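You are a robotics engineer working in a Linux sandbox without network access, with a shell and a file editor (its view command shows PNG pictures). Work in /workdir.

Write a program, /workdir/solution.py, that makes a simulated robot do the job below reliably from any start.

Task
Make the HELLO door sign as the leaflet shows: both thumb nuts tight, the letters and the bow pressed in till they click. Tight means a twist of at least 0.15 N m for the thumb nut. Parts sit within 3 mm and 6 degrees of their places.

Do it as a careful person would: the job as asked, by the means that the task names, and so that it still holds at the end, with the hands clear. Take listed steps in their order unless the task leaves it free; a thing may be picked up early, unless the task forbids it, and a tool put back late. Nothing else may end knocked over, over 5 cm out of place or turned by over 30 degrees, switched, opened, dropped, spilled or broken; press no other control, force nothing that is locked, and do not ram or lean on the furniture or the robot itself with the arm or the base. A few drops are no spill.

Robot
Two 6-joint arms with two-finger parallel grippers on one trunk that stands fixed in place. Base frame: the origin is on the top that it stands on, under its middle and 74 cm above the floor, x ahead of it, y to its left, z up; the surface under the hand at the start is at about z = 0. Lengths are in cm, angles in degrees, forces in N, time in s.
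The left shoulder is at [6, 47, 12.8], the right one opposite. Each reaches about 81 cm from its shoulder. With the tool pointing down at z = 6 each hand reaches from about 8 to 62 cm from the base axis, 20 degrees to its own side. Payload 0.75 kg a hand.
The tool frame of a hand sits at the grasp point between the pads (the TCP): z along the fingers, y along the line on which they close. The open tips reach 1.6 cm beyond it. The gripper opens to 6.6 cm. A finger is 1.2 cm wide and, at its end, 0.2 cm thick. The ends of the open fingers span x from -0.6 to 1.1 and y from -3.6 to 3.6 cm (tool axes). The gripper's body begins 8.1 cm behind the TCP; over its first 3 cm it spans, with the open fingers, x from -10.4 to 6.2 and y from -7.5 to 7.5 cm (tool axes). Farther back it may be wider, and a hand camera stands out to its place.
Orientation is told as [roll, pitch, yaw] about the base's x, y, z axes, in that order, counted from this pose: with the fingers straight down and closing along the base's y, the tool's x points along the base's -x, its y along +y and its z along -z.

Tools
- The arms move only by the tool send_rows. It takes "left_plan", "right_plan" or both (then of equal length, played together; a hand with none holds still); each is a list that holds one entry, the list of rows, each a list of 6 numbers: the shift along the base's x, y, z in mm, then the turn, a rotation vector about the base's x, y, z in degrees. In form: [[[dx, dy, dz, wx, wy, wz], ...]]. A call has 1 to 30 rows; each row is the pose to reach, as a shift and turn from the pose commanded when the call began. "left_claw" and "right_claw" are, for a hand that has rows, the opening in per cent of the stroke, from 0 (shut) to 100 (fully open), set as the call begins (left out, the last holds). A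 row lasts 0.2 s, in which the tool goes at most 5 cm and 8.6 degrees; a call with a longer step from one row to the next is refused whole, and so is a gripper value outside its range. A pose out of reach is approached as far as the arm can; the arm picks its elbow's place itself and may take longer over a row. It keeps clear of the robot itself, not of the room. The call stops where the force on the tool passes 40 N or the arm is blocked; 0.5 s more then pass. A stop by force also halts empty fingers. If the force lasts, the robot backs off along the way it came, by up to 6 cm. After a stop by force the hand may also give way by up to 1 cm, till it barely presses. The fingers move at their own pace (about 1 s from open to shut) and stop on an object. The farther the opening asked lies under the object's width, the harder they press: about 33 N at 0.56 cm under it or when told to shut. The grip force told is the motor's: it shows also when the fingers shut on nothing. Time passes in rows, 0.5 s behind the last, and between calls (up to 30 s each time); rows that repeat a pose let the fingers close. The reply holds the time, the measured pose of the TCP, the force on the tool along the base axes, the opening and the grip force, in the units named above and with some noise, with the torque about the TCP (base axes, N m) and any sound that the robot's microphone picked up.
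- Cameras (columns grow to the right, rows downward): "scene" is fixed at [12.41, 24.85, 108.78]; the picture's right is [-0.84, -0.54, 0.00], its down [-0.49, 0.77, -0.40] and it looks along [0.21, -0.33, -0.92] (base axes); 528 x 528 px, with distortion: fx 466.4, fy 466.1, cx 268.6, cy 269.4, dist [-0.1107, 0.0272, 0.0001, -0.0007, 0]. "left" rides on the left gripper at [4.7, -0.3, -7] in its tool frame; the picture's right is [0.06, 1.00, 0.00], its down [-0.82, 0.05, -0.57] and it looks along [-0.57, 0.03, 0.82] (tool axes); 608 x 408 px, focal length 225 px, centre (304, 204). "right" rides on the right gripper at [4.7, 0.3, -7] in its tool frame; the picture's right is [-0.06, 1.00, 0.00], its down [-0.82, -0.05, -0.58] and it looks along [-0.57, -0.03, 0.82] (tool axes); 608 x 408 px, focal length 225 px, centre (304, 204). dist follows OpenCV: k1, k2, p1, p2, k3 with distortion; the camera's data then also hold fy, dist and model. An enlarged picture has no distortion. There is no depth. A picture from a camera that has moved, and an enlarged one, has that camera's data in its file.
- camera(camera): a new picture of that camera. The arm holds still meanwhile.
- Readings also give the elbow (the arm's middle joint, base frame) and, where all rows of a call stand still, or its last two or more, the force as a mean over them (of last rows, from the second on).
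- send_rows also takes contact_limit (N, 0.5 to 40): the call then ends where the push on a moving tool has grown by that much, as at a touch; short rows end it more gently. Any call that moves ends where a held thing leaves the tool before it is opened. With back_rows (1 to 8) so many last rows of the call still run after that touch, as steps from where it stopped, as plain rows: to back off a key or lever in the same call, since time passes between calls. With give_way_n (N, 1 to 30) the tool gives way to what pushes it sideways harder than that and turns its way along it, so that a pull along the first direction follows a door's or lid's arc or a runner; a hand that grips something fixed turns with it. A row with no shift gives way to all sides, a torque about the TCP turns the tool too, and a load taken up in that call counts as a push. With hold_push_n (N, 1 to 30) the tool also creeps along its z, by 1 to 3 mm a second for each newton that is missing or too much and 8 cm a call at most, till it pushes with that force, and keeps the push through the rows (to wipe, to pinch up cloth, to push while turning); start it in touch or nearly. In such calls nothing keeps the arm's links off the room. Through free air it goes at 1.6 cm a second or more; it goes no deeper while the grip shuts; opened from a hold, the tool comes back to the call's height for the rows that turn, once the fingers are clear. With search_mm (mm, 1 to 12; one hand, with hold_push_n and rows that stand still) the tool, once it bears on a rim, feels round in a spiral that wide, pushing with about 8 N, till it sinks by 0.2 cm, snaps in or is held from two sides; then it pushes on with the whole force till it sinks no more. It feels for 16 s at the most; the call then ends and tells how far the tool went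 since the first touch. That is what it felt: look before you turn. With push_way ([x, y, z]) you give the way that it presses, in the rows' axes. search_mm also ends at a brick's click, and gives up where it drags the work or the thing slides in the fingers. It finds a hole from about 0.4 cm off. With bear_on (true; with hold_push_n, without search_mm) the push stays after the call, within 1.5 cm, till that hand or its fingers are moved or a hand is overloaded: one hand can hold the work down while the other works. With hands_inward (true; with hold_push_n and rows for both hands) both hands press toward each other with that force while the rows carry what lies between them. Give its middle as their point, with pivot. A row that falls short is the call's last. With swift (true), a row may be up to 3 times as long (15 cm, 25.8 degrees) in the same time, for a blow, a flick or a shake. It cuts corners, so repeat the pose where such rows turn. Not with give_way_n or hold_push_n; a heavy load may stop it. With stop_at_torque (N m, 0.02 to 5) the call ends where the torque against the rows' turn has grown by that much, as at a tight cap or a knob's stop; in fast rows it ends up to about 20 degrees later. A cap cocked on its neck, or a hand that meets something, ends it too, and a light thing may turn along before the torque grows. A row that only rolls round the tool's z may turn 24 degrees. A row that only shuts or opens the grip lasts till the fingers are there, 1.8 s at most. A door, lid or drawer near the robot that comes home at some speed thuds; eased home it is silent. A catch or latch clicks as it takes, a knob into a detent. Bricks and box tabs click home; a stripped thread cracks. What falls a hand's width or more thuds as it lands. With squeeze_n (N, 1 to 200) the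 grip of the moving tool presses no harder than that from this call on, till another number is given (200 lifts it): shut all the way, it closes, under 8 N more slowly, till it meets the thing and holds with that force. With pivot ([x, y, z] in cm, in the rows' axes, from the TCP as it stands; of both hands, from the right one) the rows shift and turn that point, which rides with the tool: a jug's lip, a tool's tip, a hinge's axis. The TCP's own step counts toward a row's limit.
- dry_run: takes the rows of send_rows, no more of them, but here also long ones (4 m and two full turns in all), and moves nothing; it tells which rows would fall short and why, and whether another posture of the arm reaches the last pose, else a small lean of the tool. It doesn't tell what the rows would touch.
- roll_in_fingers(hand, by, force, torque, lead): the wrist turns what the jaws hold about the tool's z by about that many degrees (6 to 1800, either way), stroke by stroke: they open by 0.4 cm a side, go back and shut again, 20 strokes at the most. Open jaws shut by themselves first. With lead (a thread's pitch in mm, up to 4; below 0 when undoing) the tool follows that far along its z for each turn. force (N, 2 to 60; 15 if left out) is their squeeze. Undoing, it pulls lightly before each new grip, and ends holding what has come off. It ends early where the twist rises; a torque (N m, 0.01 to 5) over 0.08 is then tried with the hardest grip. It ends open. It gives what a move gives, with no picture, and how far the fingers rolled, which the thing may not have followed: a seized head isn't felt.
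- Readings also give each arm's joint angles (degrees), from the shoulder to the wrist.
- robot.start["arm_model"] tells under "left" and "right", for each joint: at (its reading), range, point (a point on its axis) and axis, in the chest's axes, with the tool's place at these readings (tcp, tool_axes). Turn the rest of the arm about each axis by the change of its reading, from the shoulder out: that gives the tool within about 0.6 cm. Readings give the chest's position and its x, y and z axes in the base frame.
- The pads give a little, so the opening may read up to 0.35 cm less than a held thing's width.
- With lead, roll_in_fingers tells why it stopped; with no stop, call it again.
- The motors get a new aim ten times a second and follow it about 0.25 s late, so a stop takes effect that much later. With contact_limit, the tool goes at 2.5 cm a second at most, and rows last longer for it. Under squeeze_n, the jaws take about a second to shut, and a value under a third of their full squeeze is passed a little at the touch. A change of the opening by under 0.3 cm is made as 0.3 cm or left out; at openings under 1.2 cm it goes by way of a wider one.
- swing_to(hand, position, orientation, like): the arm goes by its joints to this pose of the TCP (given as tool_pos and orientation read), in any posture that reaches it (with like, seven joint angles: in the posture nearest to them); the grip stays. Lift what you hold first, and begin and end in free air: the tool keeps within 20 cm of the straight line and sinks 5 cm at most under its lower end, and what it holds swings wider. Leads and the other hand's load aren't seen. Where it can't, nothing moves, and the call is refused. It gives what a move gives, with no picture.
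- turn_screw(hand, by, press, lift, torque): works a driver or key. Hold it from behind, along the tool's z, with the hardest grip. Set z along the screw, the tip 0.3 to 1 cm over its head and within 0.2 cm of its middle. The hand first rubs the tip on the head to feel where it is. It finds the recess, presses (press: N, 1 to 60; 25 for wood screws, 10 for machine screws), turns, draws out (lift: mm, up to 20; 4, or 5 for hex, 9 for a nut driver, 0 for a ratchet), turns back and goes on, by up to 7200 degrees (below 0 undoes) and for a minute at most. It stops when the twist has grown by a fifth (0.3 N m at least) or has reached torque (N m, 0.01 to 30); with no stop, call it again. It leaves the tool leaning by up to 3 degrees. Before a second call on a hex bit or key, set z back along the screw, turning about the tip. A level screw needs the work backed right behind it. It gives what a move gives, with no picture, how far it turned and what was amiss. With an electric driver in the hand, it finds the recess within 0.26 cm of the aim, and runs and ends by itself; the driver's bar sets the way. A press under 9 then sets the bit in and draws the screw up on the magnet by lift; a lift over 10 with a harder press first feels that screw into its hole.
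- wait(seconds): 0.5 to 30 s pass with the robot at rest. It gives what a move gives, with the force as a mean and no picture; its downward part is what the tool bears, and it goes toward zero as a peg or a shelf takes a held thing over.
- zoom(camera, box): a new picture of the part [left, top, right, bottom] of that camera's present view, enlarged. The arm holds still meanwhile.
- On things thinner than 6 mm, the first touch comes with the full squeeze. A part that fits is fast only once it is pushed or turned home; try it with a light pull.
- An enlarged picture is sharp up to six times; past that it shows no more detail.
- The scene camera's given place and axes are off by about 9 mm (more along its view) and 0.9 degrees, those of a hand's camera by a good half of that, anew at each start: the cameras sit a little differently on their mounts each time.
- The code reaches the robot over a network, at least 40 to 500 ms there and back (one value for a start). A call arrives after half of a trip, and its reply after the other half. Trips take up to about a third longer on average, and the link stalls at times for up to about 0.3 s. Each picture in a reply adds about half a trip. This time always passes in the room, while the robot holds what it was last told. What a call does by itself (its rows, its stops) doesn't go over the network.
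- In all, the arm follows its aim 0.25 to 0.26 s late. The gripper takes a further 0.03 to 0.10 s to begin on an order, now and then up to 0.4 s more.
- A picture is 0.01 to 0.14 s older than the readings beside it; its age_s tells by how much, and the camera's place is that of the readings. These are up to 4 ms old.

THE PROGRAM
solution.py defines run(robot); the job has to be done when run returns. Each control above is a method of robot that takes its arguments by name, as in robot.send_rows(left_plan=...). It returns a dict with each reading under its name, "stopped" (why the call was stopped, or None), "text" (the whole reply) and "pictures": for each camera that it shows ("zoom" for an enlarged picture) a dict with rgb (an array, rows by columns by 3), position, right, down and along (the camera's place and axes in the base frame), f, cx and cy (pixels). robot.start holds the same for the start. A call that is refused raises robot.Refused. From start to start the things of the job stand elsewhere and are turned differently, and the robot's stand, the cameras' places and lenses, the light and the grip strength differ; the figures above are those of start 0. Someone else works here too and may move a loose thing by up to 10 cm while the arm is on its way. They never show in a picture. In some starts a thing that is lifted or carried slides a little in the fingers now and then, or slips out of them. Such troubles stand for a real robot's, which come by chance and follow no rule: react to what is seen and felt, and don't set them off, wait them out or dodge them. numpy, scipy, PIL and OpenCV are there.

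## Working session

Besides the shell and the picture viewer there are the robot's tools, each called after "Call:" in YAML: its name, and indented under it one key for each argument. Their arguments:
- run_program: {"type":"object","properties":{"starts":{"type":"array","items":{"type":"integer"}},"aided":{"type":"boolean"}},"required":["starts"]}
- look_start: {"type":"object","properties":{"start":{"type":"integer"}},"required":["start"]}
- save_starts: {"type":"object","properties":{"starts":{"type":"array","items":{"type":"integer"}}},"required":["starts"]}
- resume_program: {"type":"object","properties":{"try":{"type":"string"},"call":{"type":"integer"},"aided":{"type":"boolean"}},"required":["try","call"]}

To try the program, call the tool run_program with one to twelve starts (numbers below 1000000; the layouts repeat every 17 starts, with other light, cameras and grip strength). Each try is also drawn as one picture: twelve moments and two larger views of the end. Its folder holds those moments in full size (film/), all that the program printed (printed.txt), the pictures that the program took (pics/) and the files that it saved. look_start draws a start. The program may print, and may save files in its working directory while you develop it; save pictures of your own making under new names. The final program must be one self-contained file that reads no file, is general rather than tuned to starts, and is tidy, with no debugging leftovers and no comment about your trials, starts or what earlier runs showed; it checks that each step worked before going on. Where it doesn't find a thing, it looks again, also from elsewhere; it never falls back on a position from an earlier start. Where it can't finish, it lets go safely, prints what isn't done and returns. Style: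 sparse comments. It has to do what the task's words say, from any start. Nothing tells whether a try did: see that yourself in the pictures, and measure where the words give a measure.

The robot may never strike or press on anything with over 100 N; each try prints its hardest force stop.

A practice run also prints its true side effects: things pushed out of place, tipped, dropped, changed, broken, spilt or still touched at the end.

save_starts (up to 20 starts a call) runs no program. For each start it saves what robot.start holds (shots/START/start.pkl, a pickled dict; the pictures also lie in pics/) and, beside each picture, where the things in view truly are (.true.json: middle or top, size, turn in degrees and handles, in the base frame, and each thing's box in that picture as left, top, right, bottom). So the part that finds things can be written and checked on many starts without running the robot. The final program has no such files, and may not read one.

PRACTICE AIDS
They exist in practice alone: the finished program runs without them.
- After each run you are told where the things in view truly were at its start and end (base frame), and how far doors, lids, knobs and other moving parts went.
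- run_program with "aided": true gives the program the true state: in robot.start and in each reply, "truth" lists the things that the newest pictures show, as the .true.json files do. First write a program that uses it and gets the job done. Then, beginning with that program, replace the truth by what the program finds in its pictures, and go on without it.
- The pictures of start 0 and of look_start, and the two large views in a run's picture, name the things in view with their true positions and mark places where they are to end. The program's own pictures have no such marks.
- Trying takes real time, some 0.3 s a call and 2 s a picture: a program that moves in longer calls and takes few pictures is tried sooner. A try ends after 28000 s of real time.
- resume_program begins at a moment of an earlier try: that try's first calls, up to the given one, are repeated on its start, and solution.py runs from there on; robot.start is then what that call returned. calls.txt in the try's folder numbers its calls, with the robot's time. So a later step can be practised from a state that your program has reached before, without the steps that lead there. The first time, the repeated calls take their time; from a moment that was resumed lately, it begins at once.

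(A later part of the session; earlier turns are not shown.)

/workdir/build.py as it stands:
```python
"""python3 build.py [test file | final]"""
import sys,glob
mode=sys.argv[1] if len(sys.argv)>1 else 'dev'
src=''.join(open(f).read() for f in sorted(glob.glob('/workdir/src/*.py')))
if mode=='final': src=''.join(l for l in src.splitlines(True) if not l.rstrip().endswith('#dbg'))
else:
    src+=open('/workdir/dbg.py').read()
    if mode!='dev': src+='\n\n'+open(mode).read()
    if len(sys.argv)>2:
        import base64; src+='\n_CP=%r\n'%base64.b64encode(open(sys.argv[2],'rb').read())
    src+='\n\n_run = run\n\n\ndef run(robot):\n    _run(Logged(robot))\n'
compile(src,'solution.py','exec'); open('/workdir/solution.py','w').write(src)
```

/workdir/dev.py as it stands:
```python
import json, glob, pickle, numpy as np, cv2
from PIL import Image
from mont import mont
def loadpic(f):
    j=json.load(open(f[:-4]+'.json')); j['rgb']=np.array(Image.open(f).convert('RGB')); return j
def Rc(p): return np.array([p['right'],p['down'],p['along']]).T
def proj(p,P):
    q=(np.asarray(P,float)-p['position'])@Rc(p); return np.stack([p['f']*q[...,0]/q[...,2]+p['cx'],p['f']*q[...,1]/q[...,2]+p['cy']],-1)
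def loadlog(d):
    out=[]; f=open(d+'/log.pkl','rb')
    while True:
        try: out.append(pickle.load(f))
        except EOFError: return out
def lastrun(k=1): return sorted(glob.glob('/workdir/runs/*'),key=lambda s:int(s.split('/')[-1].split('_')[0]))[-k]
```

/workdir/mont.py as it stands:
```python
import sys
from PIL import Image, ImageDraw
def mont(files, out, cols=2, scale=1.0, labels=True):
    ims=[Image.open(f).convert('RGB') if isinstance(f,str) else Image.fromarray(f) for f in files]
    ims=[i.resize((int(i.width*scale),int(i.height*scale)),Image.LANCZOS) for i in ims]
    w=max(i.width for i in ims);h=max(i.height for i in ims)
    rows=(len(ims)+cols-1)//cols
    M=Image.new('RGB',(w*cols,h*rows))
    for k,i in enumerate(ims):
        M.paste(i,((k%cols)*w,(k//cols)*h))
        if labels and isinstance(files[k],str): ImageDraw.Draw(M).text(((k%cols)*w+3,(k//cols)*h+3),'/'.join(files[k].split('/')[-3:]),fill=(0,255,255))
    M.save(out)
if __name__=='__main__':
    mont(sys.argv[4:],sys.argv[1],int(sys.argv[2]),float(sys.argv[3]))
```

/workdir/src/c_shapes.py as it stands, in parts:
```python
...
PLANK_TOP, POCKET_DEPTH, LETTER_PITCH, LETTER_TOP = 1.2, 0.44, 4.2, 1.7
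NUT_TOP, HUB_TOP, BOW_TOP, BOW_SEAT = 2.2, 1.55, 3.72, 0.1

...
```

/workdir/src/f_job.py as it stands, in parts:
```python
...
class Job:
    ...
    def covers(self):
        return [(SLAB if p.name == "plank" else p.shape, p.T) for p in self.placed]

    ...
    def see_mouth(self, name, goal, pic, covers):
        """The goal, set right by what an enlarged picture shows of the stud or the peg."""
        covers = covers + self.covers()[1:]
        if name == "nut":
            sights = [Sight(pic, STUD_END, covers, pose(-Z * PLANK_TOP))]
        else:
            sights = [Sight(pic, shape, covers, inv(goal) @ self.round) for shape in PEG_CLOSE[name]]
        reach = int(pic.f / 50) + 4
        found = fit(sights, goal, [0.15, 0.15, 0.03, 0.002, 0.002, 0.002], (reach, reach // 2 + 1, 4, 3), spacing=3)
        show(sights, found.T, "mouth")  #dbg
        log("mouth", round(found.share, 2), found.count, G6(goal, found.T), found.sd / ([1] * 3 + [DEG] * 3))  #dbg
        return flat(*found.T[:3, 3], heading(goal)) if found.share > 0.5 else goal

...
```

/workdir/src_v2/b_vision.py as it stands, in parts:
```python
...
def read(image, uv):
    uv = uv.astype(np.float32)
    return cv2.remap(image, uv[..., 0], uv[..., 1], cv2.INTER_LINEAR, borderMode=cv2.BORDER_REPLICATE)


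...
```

```bash
cd /workdir; for s in 0 1; do sed -n '/checkpoint step9/,/checkpoint step3/p' runs/024_start$s/log.txt | cut -c1-220 ; done; for s in 3 5; do sed -n '/checkpoint step9/,/checkpoint step3/p' runs/024_start$s/log.txt | grep -E "PECK|heard|pressed|SNAP|down|seated|felt" | cut -c1-220 ; done
```

```text
[113 238s] checkpoint step9
[117 247s] inspect bow [18.28 12.07  2.69] [('bow', 0.88, array([18.14, 11.97,  2.56]), 24)]
[119 253s] pre-grasp bow 5.2 0.92 [ 0.09 -0.19 -0.01 -1.4  -0.32 -0.17] 23.8 2.54 [-12.   0.   0.]
[122 258s] at grasp [ 0.08 -0.02 -0.09  0.12  0.06 -0.  ]
[123 260s] gripped 1.2 [ 0.09 -0.1  -0.15  0.18  0.07  0.09]
[124 262s] checkpoint held2
[129 279s] round 0.91 208 [ 0.07 -0.02  0.01 -0.01 -0.06 -0.04] [0.07 0.02 0.01 0.09 0.15 0.2 ]
[130 279s] in hand bow 0.8 186 [ 0.01  0.06 -0.34  0.96 -0.83  0.45] [0.33 0.32 0.1 ]
[130 279s] mouth 0.17 6 [-0.07 -0.   -0.    0.   -0.    0.  ] [0.04 0.15 0.03 0.11 0.11 0.11]
[130 279s] sign 0.93 781 [-0.05  0.01 -0.02 -0.05 -0.11  0.2 ] [0.02 0.01 0.01 0.04 0.08 0.1 ]
[133 283s] in hand bow 0.84 155 [-0.07  0.03 -0.02  0.56  1.56 -0.06] [0.39 0.48 0.13]
[134 283s] sign 0.95 677 [-0.05 -0.01 -0.    0.05 -0.13  0.2 ] [0.02 0.01 0.01 0.06 0.08 0.11]
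[134 283s] HOVER bow [ 0.   -0.02  0.01  0.    0.    0.  ]
[136 287s] PECK bow 0.33 [46.34 -8.91] [-7.8 -6.7 -3.3]
[136 287s] ENTERED bow 0 [ 0.07 -0.08  1.37 -0.18 -0.38  0.1 ]
[137 289s] down [-0.12 -0.02 -0.07  0.1   0.04  0.11] [8.4 8.2 3.8]
[140 293s] seated? bow 0.92 230 [-0.09  0.01  0.3   1.16 -0.34  1.81]
[144 300s]   <send_rows> heard: snap
[144 300s] pressed 14 [ 8.68  8.3  16.7 ] [46.29 -9.04  7.56]
[145 302s] SNAPPED True [ 0.03 -0.07  0.24  0.33 -0.37 -0.09]
[148 305s] seated? bow 0.92 218 [-0.12  0.04  0.15  1.23 -0.24  1.78]
[148 305s] checkpoint step3
[112 206s] checkpoint step9
[116 216s] inspect bow [30.94 15.27  2.5 ] [('bow', 0.9, array([30.89, 15.21,  3.29]), 24)]
[118 220s] pre-grasp bow 2.7 0.9 [-0.04 -0.11 -0.06  0.51  0.09 -0.17] 24.7 3.17 [0. 0. 0.]
[122 226s] at grasp [-0.01  0.01 -0.02 -0.02 -0.04  0.11]
[123 228s] gripped 1.17 [ 0.06 -0.06 -0.02  0.28  0.14  0.19]
[128 244s] in hand bow 0.91 114 [-0.02 -0.02 -0.14 -0.28  0.47  0.18] [0.44 0.51 0.2 ]
[131 250s] staged [-0.05 -0.12  0.04 -0.02 -0.04  0.21]
[139 269s] inspect bow [26.72 -5.66  4.22] [('bow', 0.89, array([26.64, -5.36,  4.15]), 23)]
[141 272s] pre-grasp bow 0.9 0.88 [-0.12  0.09  0.26  2.18  1.8  -0.56] 25.4 4.34 [0. 0. 0.]
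[144 277s] at grasp [-0.1  -0.   -0.01  0.19  0.02 -0.08]
[145 279s] gripped 1.2 [-0.08  0.08 -0.06  0.09  0.02 -0.08]
[146 281s] checkpoint held2
[151 297s] round 0.93 213 [ 0.04 -0.01  0.   -0.08 -0.02 -0.15] [0.07 0.01 0.01 0.08 0.15 0.21]
[152 297s] in hand bow 0.87 199 [ 0.12 -0.07 -0.14 -0.92 -0.79  0.05] [0.31 0.25 0.1 ]
[152 297s] mouth 0.67 3 [-0.05  0.   -0.   -0.   -0.    0.  ] [0.03 0.15 0.03 0.11 0.11 0.11]
[152 297s] sign 0.95 716 [-0.12  0.03 -0.05 -0.24 -0.1   0.11] [0.02 0.01 0.01 0.05 0.09 0.11]
[155 301s] in hand bow 0.91 169 [-0.01  0.02 -0.04  0.33  0.05  0.06] [0.32 0.28 0.11]
[156 301s] sign 0.94 644 [-0.16  0.   -0.01  0.05 -0.15  0.14] [0.02 0.01 0.01 0.08 0.09 0.12]
[156 301s] HOVER bow [-0.04 -0.03  0.03  0.    0.    0.03]
[159 307s] PECK bow 0.27 [44.9  -9.72] [3.7 2.6 1.2]
[159 307s] ENTERED bow 0 [ 0.09 -0.08  1.43 -0.15 -0.19 -0.08]
[160 309s] down [ 0.06  0.01  0.09  0.23  0.13 -0.09] [-4.4 -4.8 -2. ]
[163 312s] seated? bow 0.91 225 [-0.06  0.08  0.32  0.95 -0.58 -0.34]
[167 320s]   <send_rows> heard: snap
[167 320s] pressed 14 [ 7.53  6.96 14.67] [44.93 -9.99  7.58]
[168 321s] SNAPPED True [-0.13 -0.07  0.27  0.34 -0.27 -0.03]
[171 324s] seated? bow 0.9 230 [-0.08  0.09  0.16  1.15 -0.55 -0.41]
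[171 324s] checkpoint step3
[134 257s] PECK bow 0.32 [ 46.82 -11.09] [-3.  -2.5 -0.6]
[135 259s]   <send_rows> heard: snap
[135 259s] down [-0.08 -0.05  0.12  0.09  0.54 -0.48] [-5.9 -4.4 -2.7]
[138 263s] seated? bow 0.95 225 [ 0.02  0.02  0.12  0.39 -0.04 -0.66]
[132 259s] PECK bow 0.04 [45.35 -7.61] [-4.1 -4.3 -0.3]
[133 261s] PECK bow 0.04 [45.36 -7.6 ] [-5.7 -5.   0.8]
[134 267s]   <send_rows> the right tool went since the first touch: [0.12, 0.24, -1.6] | heard: snap | stopped in row 3 (right hand): it sank and bears again, or is held from two sides; the commanded pose is now the meas
[134 267s] felt [-1.24 -1.25  8.56]
[134 267s] PECK bow 1.67 [45.45 -7.37] [-1.24 -1.25  8.56]
[134 267s] down [-0.25  0.11  0.03 -0.68 -0.13  0.23] [-1.24 -1.25  8.56]
[137 270s] seated? bow 0.94 228 [-0.12  0.07  0.09  0.68 -0.26 -0.13]
```

View /workdir/runs/024_start0/film.png

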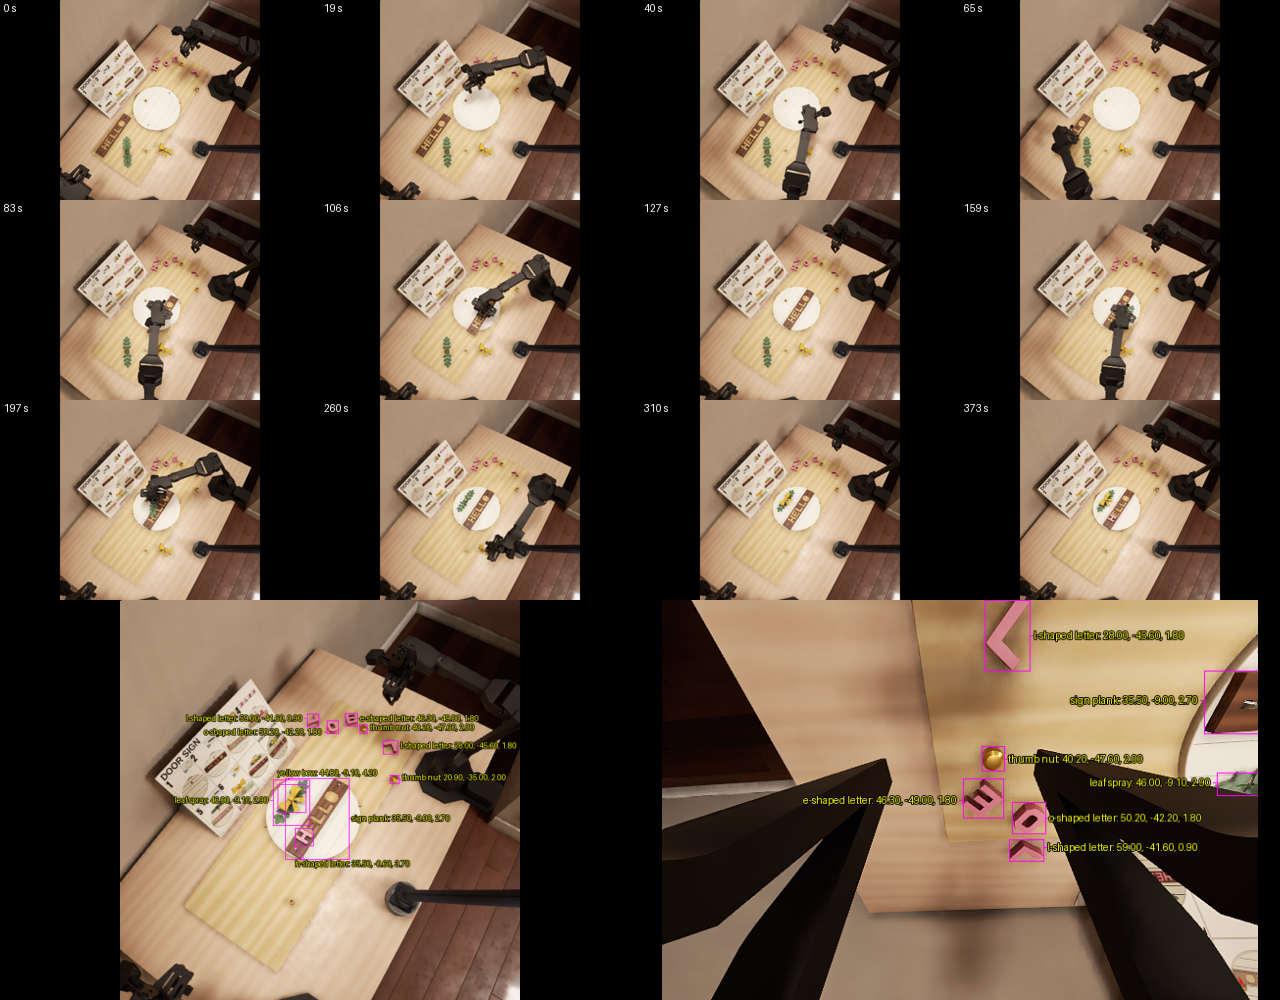

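```bash
cd /workdir && cat > ed.py <<'EOF'
def sub(f,a,b,n=1):
    f='/workdir/src/'+f if '/' not in f else f
    s=open(f).read(); assert s.count(a)>=1,(f,a)
    if n==1: assert s.count(a)==1,(f,a,s.count(a))
    open(f,'w').write(s.replace(a,b))
EOF
python3 - <<'EOF'
from ed import sub
sub('c_shapes.py','3.72, 0.1','3.72, 0.22')
sub('f_job.py','''        covers = covers + self.covers()[1:]
        if name == "nut":''','''        if name == "nut":''')
EOF
python3 build.py dev
```

```text
(no output)
```

Call:
run_program:
  starts: [0,1,2,3,4,5,6,7]

```text
start 0: the program ran to its end; ended at 1027 s after 530 calls; force stops 0; side effects: none; picture: runs/025_start0/film.png
truly, at the start (base frame, cm): sign plank middle [50.5, 20.5, 1.5], turned -90.0 degrees; leaf spray middle [37.3, 24.5, 1.7], turned -52.0 degrees; thumb nut middle [40.2, -47.6, 2.0], turned 76.0 degrees; thumb nut middle [20.9, -35.0, 2.0], turned 80.0 degrees; h-shaped letter middle [55.4, -34.4, 1.8], turned 94.0 degrees; e-shaped letter middle [46.3, -49.0, 1.8], turned -136.0 degrees; l-shaped letter middle [59.0, -41.6, 0.9], turned -36.0 degrees; l-shaped letter middle [28.0, -45.6, 1.8], turned 47.0 degrees; o-shaped letter middle [50.2, -42.2, 1.8], turned 53.0 degrees; yellow bow middle [18.3, 12.4, 1.7], turned -173.0 degrees; door round middle [38.4, -9.0, 2.5], turned -90.0 degrees; sign board middle [38.0, -9.0, 1.4], turned -90.0 degrees
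truly, at the end (base frame, cm): sign plank middle [35.7, -9.1, 2.7], turned -90.0 degrees; leaf spray middle [46.1, -9.1, 2.9], turned -89.0 degrees; thumb nut middle [35.7, -22.3, 4.4], turned -24.0 degrees; thumb nut middle [35.6, 3.9, 4.4], turned 11.0 degrees; h-shaped letter middle [35.7, -0.7, 3.7], turned 90.0 degrees; e-shaped letter middle [35.7, -4.9, 3.7], turned -90.0 degrees; l-shaped letter middle [35.7, -13.3, 3.7], turned -89.0 degrees; l-shaped letter middle [35.7, -9.1, 3.7], turned -89.0 degrees; o-shaped letter middle [35.7, -17.5, 3.7], turned -91.0 degrees; yellow bow middle [44.9, -9.1, 4.2], turned -90.0 degrees
The sign is made.

start 1: the program ran to its end; ended at 861 s after 476 calls; force stops 10, the hardest at 45 N; side effects: none; picture: runs/025_start1/film.png
truly, at the start (base frame, cm): sign plank middle [50.5, 20.5, 1.5], turned -90.0 degrees; leaf spray middle [39.5, 21.0, 1.7], turned -86.0 degrees; thumb nut middle [28.2, -49.5, 2.0], turned 70.0 degrees; thumb nut middle [53.3, -35.9, 2.0], turned 112.0 degrees; h-shaped letter middle [51.4, -30.5, 1.8], turned 100.0 degrees; e-shaped letter middle [52.8, -46.5, 1.8], turned 135.0 degrees; l-shaped letter middle [43.9, -34.1, 1.8], turned -113.0 degrees; l-shaped letter middle [25.6, -33.1, 1.8], turned 68.0 degrees; o-shaped letter middle [49.1, -55.6, 1.6], turned 78.0 degrees; yellow bow middle [31.8, 16.2, 2.2], turned 89.0 degrees; door round middle [38.4, -9.0, 2.5], turned -90.0 degrees
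truly, at the end (base frame, cm): sign plank middle [40.2, -11.1, 3.2], turned -95.0 degrees; leaf spray middle [40.3, 22.5, 1.7], turned -85.0 degrees; thumb nut middle [39.0, -24.2, 5.1], turned -31.0 degrees; thumb nut middle [33.2, -1.8, 3.5], turned -167.0 degrees; h-shaped letter middle [53.5, -28.7, 1.8], turned 101.0 degrees; e-shaped letter middle [55.2, -44.7, 1.8], turned 136.0 degrees; l-shaped letter middle [46.0, -32.5, 1.8], turned -112.0 degrees; l-shaped letter middle [27.7, -31.9, 1.8], turned 69.0 degrees; o-shaped letter middle [50.7, -56.2, 0.9], turned 59.0 degrees; yellow bow middle [32.8, 17.6, 2.2], turned 90.0 degrees; door round middle [43.1, -11.4, 3.1], turned -95.0 degrees
Stopped: the nut won't go into its place. Not fitted: nut, nut, H, E, L, L, O, leaf, bow

start 2: the program ran to its end; ended at 1153 s after 623 calls; force stops 0; side effects: none; picture: runs/025_start2/film.png
truly, at the start (base frame, cm): sign plank middle [50.5, 20.5, 1.5], turned -90.0 degrees; leaf spray middle [39.5, 21.0, 1.7], turned -86.0 degrees; thumb nut middle [36.0, -34.4, 2.0], turned -151.0 degrees; thumb nut middle [32.8, -42.9, 2.0], turned 10.0 degrees; h-shaped letter middle [28.2, -49.3, 1.8], turned -95.0 degrees; e-shaped letter middle [37.3, -27.8, 1.8], turned 97.0 degrees; l-shaped letter middle [50.7, -51.9, 1.8], turned -113.0 degrees; l-shaped letter middle [18.1, -42.1, 0.9], turned -168.0 degrees; o-shaped letter middle [42.0, -41.6, 1.8], turned 52.0 degrees; yellow bow middle [24.7, 22.6, 2.2], turned 178.0 degrees
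truly, at the end (base frame, cm): sign plank middle [35.4, -8.7, 2.7], turned -90.0 degrees; leaf spray middle [45.9, -8.7, 2.9], turned 90.0 degrees; thumb nut middle [35.4, -21.8, 4.4], turned 109.0 degrees; thumb nut middle [35.4, 4.4, 4.4], turned -143.0 degrees; h-shaped letter middle [35.4, -0.3, 3.7], turned -90.0 degrees; e-shaped letter middle [35.4, -4.5, 3.7], turned -90.0 degrees; l-shaped letter middle [35.4, -8.7, 3.7], turned -89.0 degrees; l-shaped letter middle [35.5, -12.9, 3.7], turned -90.0 degrees; o-shaped letter middle [35.5, -17.1, 3.7], turned -90.0 degrees; yellow bow middle [44.7, -8.7, 4.2], turned -90.0 degrees
The sign is made.

start 3: the program ran to its end; ended at 638 s after 312 calls; force stops 0; side effects: none; picture: runs/025_start3/film.png
truly, at the start (base frame, cm): sign plank middle [50.5, 20.5, 1.5], turned -90.0 degrees; leaf spray middle [37.9, 25.5, 1.7], turned 80.0 degrees; thumb nut middle [26.0, -44.8, 2.0], turned -132.0 degrees; thumb nut middle [46.6, -54.3, 2.0], turned -168.0 degrees; h-shaped letter middle [56.2, -35.4, 1.6], turned -76.0 degrees; e-shaped letter middle [34.6, -34.1, 1.8], turned -116.0 degrees; l-shaped letter middle [36.2, -54.0, 1.8], turned -28.0 degrees; l-shaped letter middle [45.4, -44.1, 1.8], turned 90.0 degrees; o-shaped letter middle [25.8, -28.8, 1.8], turned 104.0 degrees; yellow bow middle [23.1, 13.0, 2.2], turned -28.0 degrees; door round middle [38.4, -9.0, 2.5], turned -90.0 degrees; sign board middle [38.0, -9.0, 1.4], turned -90.0 degrees
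truly, at the end (base frame, cm): sign plank middle [35.6, -9.5, 2.7], turned -88.0 degrees; leaf spray middle [37.9, 25.5, 1.7], turned 80.0 degrees; thumb nut middle [35.9, -22.5, 4.4], turned 144.0 degrees; thumb nut middle [29.0, -0.6, 3.2], turned 45.0 degrees; h-shaped letter middle [56.3, -35.4, 1.5], turned -77.0 degrees; e-shaped letter middle [34.6, -34.1, 1.8], turned -116.0 degrees; l-shaped letter middle [36.2, -54.0, 1.8], turned -28.0 degrees; l-shaped letter middle [45.4, -44.1, 1.8], turned 90.0 degrees; o-shaped letter middle [25.8, -28.8, 1.8], turned 104.0 degrees; yellow bow middle [23.1, 13.0, 2.2], turned -29.0 degrees; door round middle [38.4, -9.4, 2.5], turned -88.0 degrees
Stopped: the nut won't go into its place. Not fitted: nut, H, E, L, L, O, leaf, bow

start 4: the program ran to its end; ended at 1066 s after 524 calls; force stops 0; side effects: none; picture: runs/025_start4/film.png
truly, at the start (base frame, cm): sign plank middle [49.3, 21.6, 1.5], turned 93.0 degrees; leaf spray middle [36.0, 12.9, 1.7], turned -51.0 degrees; thumb nut middle [52.4, -35.5, 2.0], turned 153.0 degrees; thumb nut middle [35.2, -35.5, 2.0], turned -178.0 degrees; h-shaped letter middle [35.9, -55.6, 1.8], turned -42.0 degrees; e-shaped letter middle [23.4, -36.3, 1.8], turned 179.0 degrees; l-shaped letter middle [40.6, -38.9, 1.8], turned -154.0 degrees; l-shaped letter middle [53.8, -55.3, 1.8], turned 169.0 degrees; o-shaped letter middle [27.9, -55.4, 1.8], turned 6.0 degrees; yellow bow middle [19.8, 11.9, 2.5], turned 178.0 degrees; door round middle [38.4, -14.0, 2.5], turned -90.0 degrees; sign board middle [38.0, -14.0, 1.4], turned -90.0 degrees
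truly, at the end (base frame, cm): sign plank middle [32.9, -31.5, 2.7], turned -85.0 degrees; leaf spray middle [43.3, -30.5, 2.9], turned 95.0 degrees; thumb nut middle [31.7, -18.4, 4.4], turned 121.0 degrees; thumb nut middle [34.1, -44.5, 4.4], turned 90.0 degrees; h-shaped letter middle [32.1, -23.2, 3.7], turned 95.0 degrees; e-shaped letter middle [32.5, -27.4, 3.7], turned -85.0 degrees; l-shaped letter middle [32.9, -31.5, 3.7], turned -85.0 degrees; l-shaped letter middle [33.3, -35.7, 3.7], turned -85.0 degrees; o-shaped letter middle [33.6, -39.9, 3.7], turned -85.0 degrees; yellow bow middle [42.2, -30.6, 4.2], turned -85.0 degrees; door round middle [35.8, -31.2, 2.5], turned -85.0 degrees; sign board middle [35.3, -30.8, 1.4], turned -83.0 degrees
The sign is made.

start 5: the program ran to its end; ended at 1087 s after 524 calls; force stops 0; side effects: none; picture: runs/025_start5/film.png
truly, at the start (base frame, cm): sign plank middle [50.5, 20.5, 1.5], turned -90.0 degrees; leaf spray middle [39.4, 25.6, 1.7], turned -86.0 degrees; thumb nut middle [56.8, -39.4, 1.1], turned -167.0 degrees; thumb nut middle [48.4, -46.0, 2.0], turned -66.0 degrees; h-shaped letter middle [51.0, -35.8, 1.8], turned 49.0 degrees; e-shaped letter middle [37.0, -42.6, 1.8], turned -153.0 degrees; l-shaped letter middle [25.7, -48.6, 1.8], turned -58.0 degrees; l-shaped letter middle [20.3, -30.2, 1.8], turned 94.0 degrees; o-shaped letter middle [22.2, -38.6, 1.8], turned -20.0 degrees; yellow bow middle [24.7, 14.9, 2.6], turned 73.0 degrees
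truly, at the end (base frame, cm): sign plank middle [35.4, -9.0, 2.7], turned -91.0 degrees; leaf spray middle [45.9, -9.2, 2.9], turned -91.0 degrees; thumb nut middle [35.5, 4.0, 4.4], turned 99.0 degrees; thumb nut middle [35.3, -22.2, 4.4], turned -170.0 degrees; h-shaped letter middle [35.5, -0.6, 3.7], turned 89.0 degrees; e-shaped letter middle [35.5, -4.8, 3.7], turned -91.0 degrees; l-shaped letter middle [35.4, -9.0, 3.7], turned -90.0 degrees; l-shaped letter middle [35.4, -13.2, 3.7], turned -90.0 degrees; o-shaped letter middle [35.3, -17.4, 3.7], turned 90.0 degrees; yellow bow middle [44.7, -9.2, 4.2], turned -91.0 degrees
The sign is made.

start 6: the program ran to its end; ended at 1110 s after 555 calls; force stops 0; side effects: none; picture: runs/025_start6/film.png
truly, at the start (base frame, cm): sign plank middle [56.5, 28.2, 1.3], turned -94.0 degrees; leaf spray middle [41.9, 17.4, 1.7], turned 91.0 degrees; thumb nut middle [25.6, -46.7, 2.0], turned -98.0 degrees; thumb nut middle [47.6, -52.4, 2.0], turned -175.0 degrees; h-shaped letter middle [18.2, -31.3, 1.3], turned -125.0 degrees; e-shaped letter middle [56.3, -28.6, 1.6], turned 30.0 degrees; l-shaped letter middle [47.0, -31.1, 1.8], turned 55.0 degrees; l-shaped letter middle [40.1, -51.2, 1.8], turned 71.0 degrees; o-shaped letter middle [50.1, -41.4, 1.8], turned 58.0 degrees; yellow bow middle [20.5, 13.6, 1.6], turned 52.0 degrees; door round middle [38.4, -9.0, 2.5], turned -90.0 degrees; sign board middle [38.0, -9.0, 1.4], turned -90.0 degrees
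truly, at the end (base frame, cm): sign plank middle [35.8, -9.3, 2.7], turned -86.0 degrees; leaf spray middle [46.2, -8.6, 2.9], turned -86.0 degrees; thumb nut middle [36.7, -22.4, 4.4], turned 177.0 degrees; thumb nut middle [34.9, 3.8, 4.4], turned -165.0 degrees; h-shaped letter middle [35.2, -0.9, 3.7], turned -86.0 degrees; e-shaped letter middle [35.5, -5.1, 3.7], turned -86.0 degrees; l-shaped letter middle [35.8, -9.3, 3.7], turned -86.0 degrees; l-shaped letter middle [36.1, -13.5, 3.7], turned -86.0 degrees; o-shaped letter middle [36.4, -17.6, 3.7], turned -86.0 degrees; yellow bow middle [45.1, -8.7, 4.2], turned -86.0 degrees
The sign is made.

start 7: the program ran to its end; ended at 1071 s after 518 calls; force stops 0; side effects: none; picture: runs/025_start7/film.png
truly, at the start (base frame, cm): sign plank middle [50.5, 28.2, 1.5], turned -91.0 degrees; leaf spray middle [36.5, 18.0, 1.7], turned 77.0 degrees; thumb nut middle [40.7, -40.1, 2.0], turned 176.0 degrees; thumb nut middle [19.2, -33.4, 1.1], turned -118.0 degrees; h-shaped letter middle [30.2, -46.2, 1.8], turned 97.0 degrees; e-shaped letter middle [37.5, -32.5, 1.8], turned -98.0 degrees; l-shaped letter middle [30.8, -30.3, 1.8], turned -48.0 degrees; l-shaped letter middle [54.1, -46.6, 1.8], turned 121.0 degrees; o-shaped letter middle [35.6, -39.3, 1.8], turned 85.0 degrees; yellow bow middle [19.9, 17.0, 1.6], turned 59.0 degrees; door round middle [38.4, -9.0, 2.5], turned -90.0 degrees; sign board middle [38.0, -9.0, 1.4], turned -90.0 degrees
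truly, at the end (base frame, cm): sign plank middle [35.7, -8.7, 2.7], turned -91.0 degrees; leaf spray middle [46.2, -8.9, 2.9], turned -91.0 degrees; thumb nut middle [35.5, -21.9, 4.4], turned 79.0 degrees; thumb nut middle [35.8, 4.3, 4.4], turned -93.0 degrees; h-shaped letter middle [35.8, -0.3, 3.7], turned 89.0 degrees; e-shaped letter middle [35.8, -4.5, 3.7], turned -91.0 degrees; l-shaped letter middle [35.7, -8.7, 3.7], turned -92.0 degrees; l-shaped letter middle [35.6, -12.9, 3.7], turned -91.0 degrees; o-shaped letter middle [35.6, -17.1, 3.7], turned -91.0 degrees; yellow bow middle [44.9, -8.9, 4.2], turned -91.0 degrees
The sign is made.
```

```bash
cd /workdir; sed -n '/checkpoint step1/,$p' runs/025_start1/log.txt | cut -c1-230 | head -75
```

```text
[64 118s] checkpoint step1
[67 124s] known [('leaf', 0.9, array([37.8, 19.7,  2.7])), ('bow', 0.91, array([30.9, 15.3,  2.5])), ('nut', 0.97, array([ 28. , -50.6,   1.9])), ('nut', 0.93, array([ 52.8, -36.5,   1.8])), ('E', 0.95, array([ 52.6, -47.2,   1.4]
[69 128s] inspect nut [ 28.   -50.59   1.89] [('nut', 0.94, array([ 27.81, -50.4 ,   2.32]), 8)]
[71 130s] pre-grasp nut 0.1 0.92 [-0.08 -0.25 -0.03 -7.47 -2.15 -4.42] 1.0 2.27 [0. 0. 0.]
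[73 134s] at grasp [-0.01  0.12  0.09 -0.11  0.57 -0.13]
[74 136s] gripped 2.43 [ 0.    0.09  0.07 -0.01  0.57 -0.22]
[75 138s] checkpoint held1
[79 146s] round 0.99 159 [ 0.02 -0.05 -0.   -0.02  0.01 -0.05] [0.01 0.02 0.04 0.14 0.16 0.1 ]
[80 146s] in hand nut 0.94 186 [ 0.    0.02 -0.13  0.71 -1.15 -0.14] [0.4  0.26 0.35]
[80 146s] mouth 0.7 32 [ 0.09  0.   -0.    0.01  0.   -0.  ] [0.01 0.01 0.03 0.11 0.11 0.11]
[80 146s] sign 0.98 378 [-0.    0.01 -0.01 -0.07 -0.01  0.02] [0.01 0.01 0.01 0.09 0.11 0.08]
[83 150s] in hand nut 0.89 270 [-0.02 -0.01  0.03 -0.32  0.24  0.02] [0.22 0.16 0.2 ]
[84 150s] sign 0.99 514 [-0.    0.05  0.   -0.11 -0.05 -0.01] [0.01 0.01 0.01 0.06 0.1  0.08]
[84 150s] HOVER nut [ 0.    0.03  0.01  0.    0.   -0.03]
[90 160s] PECK nut 0.13 [ 34.76 -23.06] [-2.3 -1.1  0.8]
[90 160s] ENTERED nut 0 [-0.01  0.02  0.77 -0.38 -0.32 -0.23]
[96 170s] seated? nut 0.9 347 [ 0.24  0.12  0.23 -0.36  1.01 -2.84]
[96 170s] stroke 0 False 0.73
[107 198s] seated? nut 0.89 328 [-0.02  0.05 -0.11 -0.53  0.9  -6.55]
[107 198s] stroke 1 False 0.62
[116 224s] seated? nut 0.9 331 [ 0.08 -0.07 -0.08 -0.49  0.99 -6.51]
[116 224s] stroke 2 False 0.54
[127 250s] seated? nut 0.89 324 [-0.09 -0.1  -0.09 -0.48  0.98 -7.99]
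[127 250s] stroke 3 False 0.45
[136 273s] seated? nut 0.89 319 [-0.38  0.08 -0.08 -0.54  1.06 -8.74]
[136 273s] stroke 4 False 0.37
[145 297s] seated? nut 0.89 329 [ 0.02 -0.1  -0.08 -0.34  1.13  3.26]
[145 297s] stroke 5 False 0.29
[153 319s] seated? nut 0.89 334 [-0.02 -0.02 -0.09 -0.38  1.16 -0.97]
[153 319s] stroke 6 False 0.2
[157 336s]   <send_rows> stopped in row 17 (right hand): the torque grew by the amount asked; the commanded pose is now the measured one
[157 336s] stopped right stopped in row 17 (right hand): the torque grew by the amount asked; the commanded pose is now the measured one []
[158 338s]   <send_rows> stopped in row 2 (right hand): the held thing left the tool; the commanded pose is now the measured one
[158 338s] stopped right stopped in row 2 (right hand): the held thing left the tool; the commanded pose is now the measured one []
[162 343s] seated? nut 0.11 248 [-0.07 -0.07 -0.    0.6   0.37 -4.78]
[164 347s] SLIP nut
[170 356s] inspect nut [ 52.8  -36.54   1.8 ] []
[172 359s] inspect nut [ 54.97 -34.51   2.  ] [('nut', 0.94, array([ 54.99, -34.51,   2.06]), 3)]
[174 362s] pre-grasp nut 0.9 0.95 [ 0.01 -0.17  0.18 -1.68  1.84  9.64] 1.4 2.23 [  0.   0. 120.]
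[176 365s] at grasp [ 0.07 -0.05 -0.09  0.21  0.05 -0.09]
[177 368s] gripped 2.43 [ 0.06 -0.04 -0.09  0.21  0.04 -0.19]
[178 370s] checkpoint held1
[182 378s] round 0.0 142 [ 0.  0.  0. -0.  0.  0.] [0.3  0.3  0.1  0.17 0.17 1.15]
[182 378s] round 0.79 90 [-1.27  1.48  0.38 -0.1  -0.01  6.62] [0.03 0.13 0.09 0.16 0.17 0.48]
[183 378s] in hand nut 0.77 277 [-0.06  0.07 -0.13  0.92  1.02 -0.25] [0.18 0.21 0.24]
[183 378s] mouth 0.0 0 [0. 0. 0. 0. 0. 0.] [  9.     9.     9.   515.66 515.66 515.66]
[183 378s] sign 0.9 449 [ 0.01  0.34 -0.36 -0.02 -0.06 -0.56] [0.01 0.01 0.02 0.07 0.1  0.06]
[195 397s] in hand nut 0.86 221 [-0.01  0.    0.12 -0.15  0.35 -0.74] [0.21 0.27 0.31]
[196 397s] sign 0.88 413 [-0.01  0.35 -0.38 -0.03 -0.05 -0.5 ] [0.01 0.01 0.02 0.07 0.1  0.08]
[196 397s] HOVER nut [-0.02  0.   -0.03  0.    0.    0.05]
[204 411s] PECK nut -0.05 [ 37.78 -21.67] [ 1.7  0.7 17.4]
[205 413s] PECK nut 0.03 [ 37.81 -21.67] [-3.  -3.3 17.7]
[208 416s] round 0.94 146 [-0.08  0.44 -0.33 -0.13  0.05 -0.6 ] [0.02 0.02 0.03 0.15 0.15 0.09]
[209 416s] in hand nut 0.76 176 [ 0.02  0.05  0.91  0.76 -0.3  -7.11] [0.34 0.43 0.46]
[209 416s] mouth 0.42 31 [-0.07 -0.04  0.   -0.    0.   -0.  ] [0.01 0.01 0.03 0.11 0.11 0.11]
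[209 416s] sign 0.94 520 [-0.03  0.   -0.04 -0.03 -0.02  0.04] [0.01 0.01 0.02 0.07 0.09 0.05]
[223 439s] in hand nut 0.72 204 [-0.01 -0.04  0.01 -3.72 -2.58  1.51] [0.32 0.36 0.41]
[224 439s] sign 0.81 404 [ 0.34 -0.69 -0.09 -0.02 -0.02 -1.42] [0.01 0.01 0.02 0.07 0.1  0.08]
[224 439s] HOVER nut [ 0.37 -0.69 -0.06  0.    0.   -1.46]
[230 450s]   <send_rows> stopped in row 5 (right hand): the force on the tool passed its limit at 41 N (the readings are from after the stop); the commanded pose is now the measured one
[230 450s] stopped right stopped in row 5 (right hand): the force on the tool passed its limit at 41 N (the readings are from after the stop); the commanded pose is now the measured one []
[236 460s]   <send_rows> stopped in row 5 (right hand): the force on the tool passed its limit at 42 N (the readings are from after the stop); the commanded pose is now the measured one
[236 460s] stopped right stopped in row 5 (right hand): the force on the tool passed its limit at 42 N (the readings are from after the stop); the commanded pose is now the measured one []
[237 462s] PECK nut -1.16 [ 37.52 -21.81] [-0.8 -0.7 28.5]
[238 463s] PECK nut -1.16 [ 37.54 -21.79] [-4.3 -3.4 31. ]
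[241 467s] round 0.85 162 [ 0.44 -0.35 -0.03 -0.03 -0.02 -1.61] [0.01 0.02 0.03 0.15 0.15 0.12]
[242 467s] in hand nut 0.84 122 [ 0.01  0.   -0.01 -0.88 -0.85 -1.  ] [0.56 0.65 0.77]
[242 467s] mouth 0.41 25 [ 0.06 -0.13 -0.    0.    0.    0.  ] [0.01 0.02 0.03 0.11 0.11 0.11]
[242 467s] sign 0.94 534 [-0.02 -0.   -0.02 -0.04  0.02 -0.02] [0.01 0.01 0.02 0.07 0.08 0.05]
[255 489s]   <send_rows> stopped in row 4 (right hand): the force on the tool passed its limit at 41 N (the readings are from after the stop); the commanded pose is now the measured one
[255 489s] stopped right stopped in row 4 (right hand): the force on the tool passed its limit at 41 N (the readings are from after the stop); the commanded pose is now the measured one []
[256 489s] in hand nut 0.81 199 [ 0.04  0.01  0.01 -0.5  -1.77 -1.2 ] [0.34 0.33 0.41]
[257 489s] sign 0.74 397 [ 0.09  0.08 -0.01  0.02  0.01  0.12] [0.01 0.01 0.02 0.07 0.1  0.09]
[257 489s] HOVER nut [0.12 0.08 0.01 0.   0.   0.13]
[263 499s]   <send_rows> stopped in row 4 (right hand): the force on the tool passed its limit at 44 N (the readings are from after the stop); the commanded pose is now the measured one
```

View /workdir/runs/025_start1/film.png

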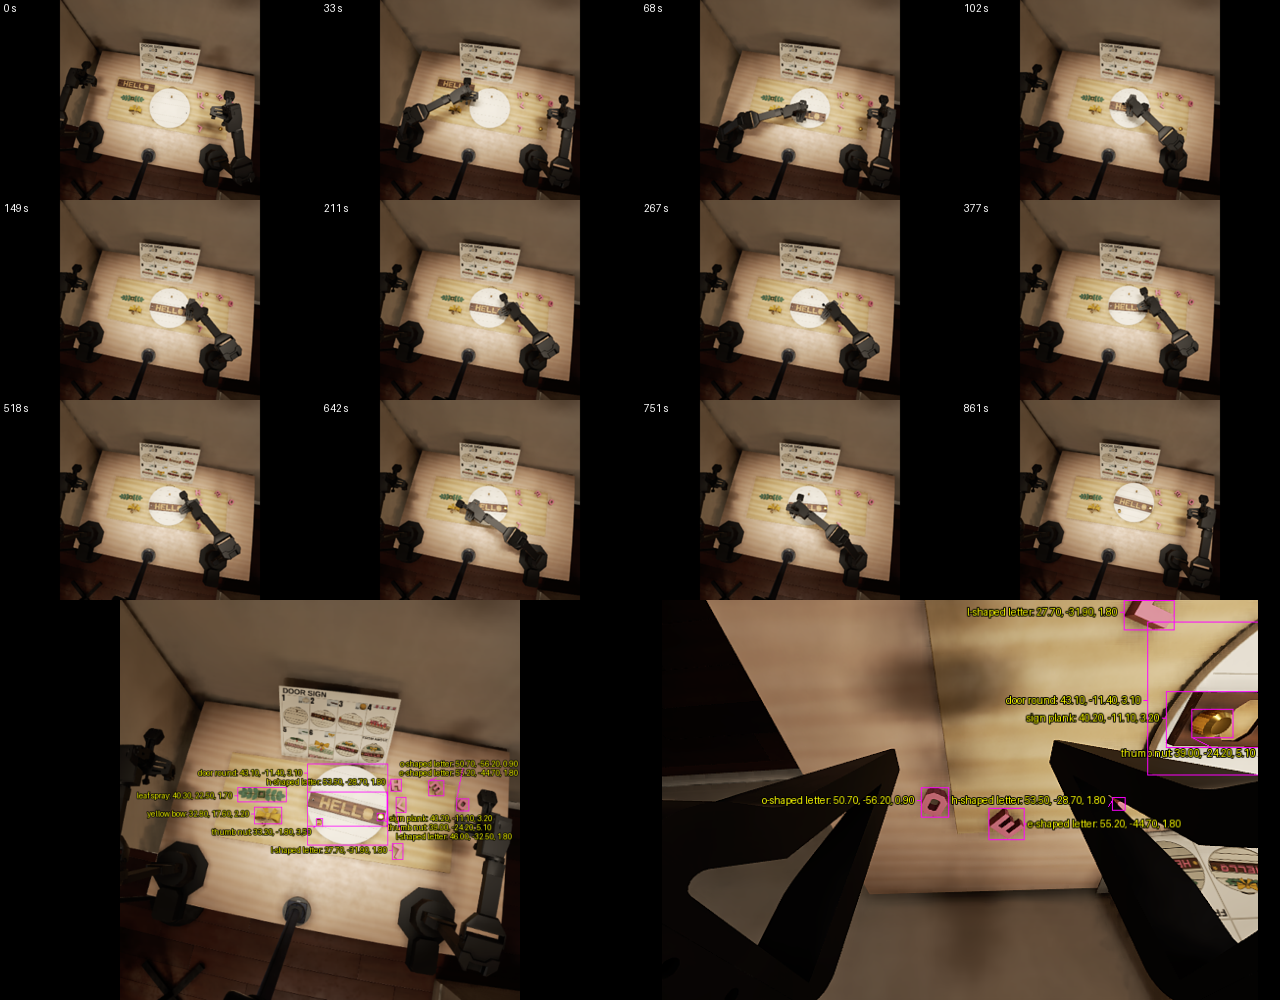

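```bash
cd /workdir && cat an7.py; python3 an7.py runs/025_start1 right 144 166; python3 mont.py v/a.png 3 0.8 runs/025_start1/o0145* runs/025_start1/o0153* runs/025_start1/o0162*
```

```text
import sys
from dev import *
L=loadlog(sys.argv[1]); h=sys.argv[2]; a,b=int(sys.argv[3]),int(sys.argv[4])
for n,(name,kw,r) in enumerate(L):
    if a<=n<=b and h+'_tool_pos' in r:
        rows=kw.get(h+'_plan',[[]])[0]
        print(n,round(r['time']),len(rows),np.round(rows[-1],1)[[0,1,2,5]] if rows else '',kw.get(h+'_claw',''),'pos',r[h+'_tool_pos'],'ori',r[h+'_orientation'],'F',r[h+'_ft_force'],'tz',r[h+'_wrist_torque'][2],'op',r[h+'_opening'],r[h+'_finger_force'],'j6',r[h+'_joint angles'][6])
144 297 7 [-2.000e-01 -1.000e-01 -0.000e+00  1.592e+02]  pos [34.97, -21.31, 5.74] ori [-3.7, 3.1, -161.7] F [0.0, 0.5, 0.4] tz 0.07 op 4.05 0.0 j6 -159.5
146 300 4 [0. 0. 0. 0.] 0.0 pos [35.0, -21.35, 5.73] ori [-3.6, 3.2, -161.2] F [-0.8, 0.6, 2.4] tz -0.05 op 2.49 15.8 j6 -160.0
147 302 6 [ 0.1 -1.  -0.7 -0. ]  pos [35.0, -21.36, 5.71] ori [-3.6, 3.1, -161.1] F [-5.6, -3.2, -0.5] tz -0.06 op 2.49 15.7 j6 -160.2
148 309 20 [ 2.000e-01  1.000e-01  0.000e+00 -1.592e+02]  pos [34.94, -21.39, 5.67] ori [2.3, -4.1, 39.5] F [-2.0, 0.0, 3.6] tz 0.1 op 2.49 16.2 j6 -0.7
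149 313 20 [-1.000e-01 -1.000e-01 -0.000e+00 -1.592e+02]  pos [34.93, -21.34, 5.64] ori [-0.8, 4.6, -120.7] F [-3.8, -3.7, -0.9] tz 0.02 op 2.49 15.5 j6 159.5
150 314 1 [0. 0. 0. 0.] 60.60606060606061 pos [34.95, -21.34, 5.65] ori [-0.8, 4.6, -121.0] F [-1.7, -0.7, 0.2] tz -0.04 op 3.99 0.2 j6 159.8
151 317 7 [1.000e-01 1.000e-01 0.000e+00 1.592e+02]  pos [34.99, -21.39, 5.64] ori [2.2, -4.1, 38.3] F [1.4, 0.6, 0.9] tz -0.04 op 3.99 0.0 j6 0.6
152 319 7 [-2.000e-01 -1.000e-01 -0.000e+00  1.592e+02]  pos [34.96, -21.34, 5.63] ori [-3.6, 3.1, -161.4] F [0.8, 1.3, 1.4] tz 0.03 op 3.99 0.0 j6 -159.8
154 321 4 [0. 0. 0. 0.] 0.0 pos [35.0, -21.4, 5.6] ori [-3.6, 3.1, -161.2] F [2.6, 1.6, 3.0] tz -0.05 op 2.49 15.6 j6 -160.1
155 323 6 [ 0.  -0.5 -1.3 -0. ]  pos [35.03, -21.4, 5.57] ori [-3.6, 3.1, -161.2] F [-1.2, -0.1, 1.0] tz 0.0 op 2.49 15.5 j6 -160.1
156 331 21 [ 2.000e-01  1.000e-01  0.000e+00 -1.632e+02]  pos [34.87, -21.4, 5.53] ori [2.6, -3.8, 35.2] F [-2.1, 0.7, 1.2] tz 0.11 op 2.46 16.1 j6 3.5
157 336 20 [-1.000e-01 -1.000e-01 -0.000e+00 -1.554e+02]  pos [34.78, -20.75, 5.61] ori [2.0, 5.2, -87.0] F [2.6, 4.8, -0.2] tz -0.01 op 1.98 13.7 j6 125.9
158 338 2 [0. 0. 0. 0.] 0.0 pos [34.59, -20.39, 5.66] ori [2.0, 5.6, -86.2] F [1.9, 3.8, 1.4] tz 0.04 op 0.0 23.8 j6 125.4
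159 339 1 [0. 0. 0. 0.] 60.60606060606061 pos [34.58, -20.39, 5.66] ori [2.0, 5.6, -86.2] F [2.3, 1.0, 1.1] tz -0.03 op 3.99 0.0 j6 125.4
160 341 6 [1.000e-01 2.000e-01 0.000e+00 1.419e+02]  pos [34.38, -20.89, 5.91] ori [3.2, -3.6, 54.4] F [-11.9, -13.8, 3.9] tz -0.35 op 3.99 0.1 j6 -16.4
161 343 6 [-1.000e-01 -1.000e-01 -0.000e+00  1.419e+02]  pos [34.78, -20.41, 5.86] ori [-3.7, 3.2, -162.2] F [3.7, 3.1, 2.3] tz 0.02 op 3.99 0.2 j6 -157.6
163 345 4 [0. 0. 0. 0.] 56.06060606060607 pos [34.67, -20.36, 5.84] ori [-3.6, 3.2, -161.3] F [-0.1, 0.3, 1.1] tz 0.03 op 3.69 0.0 j6 -158.4
164 347 6 [ 2.4  2.4 51.1  0. ]  pos [34.94, -20.07, 10.54] ori [-3.0, 4.0, -161.3] F [2.8, 1.6, 1.3] tz -0.04 op 3.69 0.1 j6 -157.0
165 348 4 [0. 0. 0. 0.] 56.06060606060607 pos [34.93, -20.06, 10.53] ori [-3.0, 4.0, -161.2] F [0.7, 0.7, 0.4] tz -0.02 op 3.69 0.0 j6 -157.0
166 350 6 [ 1.1  2.6 47.1  0.1]  pos [34.87, -19.78, 15.12] ori [-2.2, 4.6, -161.0] F [-3.4, -3.9, -3.1] tz 0.02 op 3.69 0.0 j6 -155.9
```

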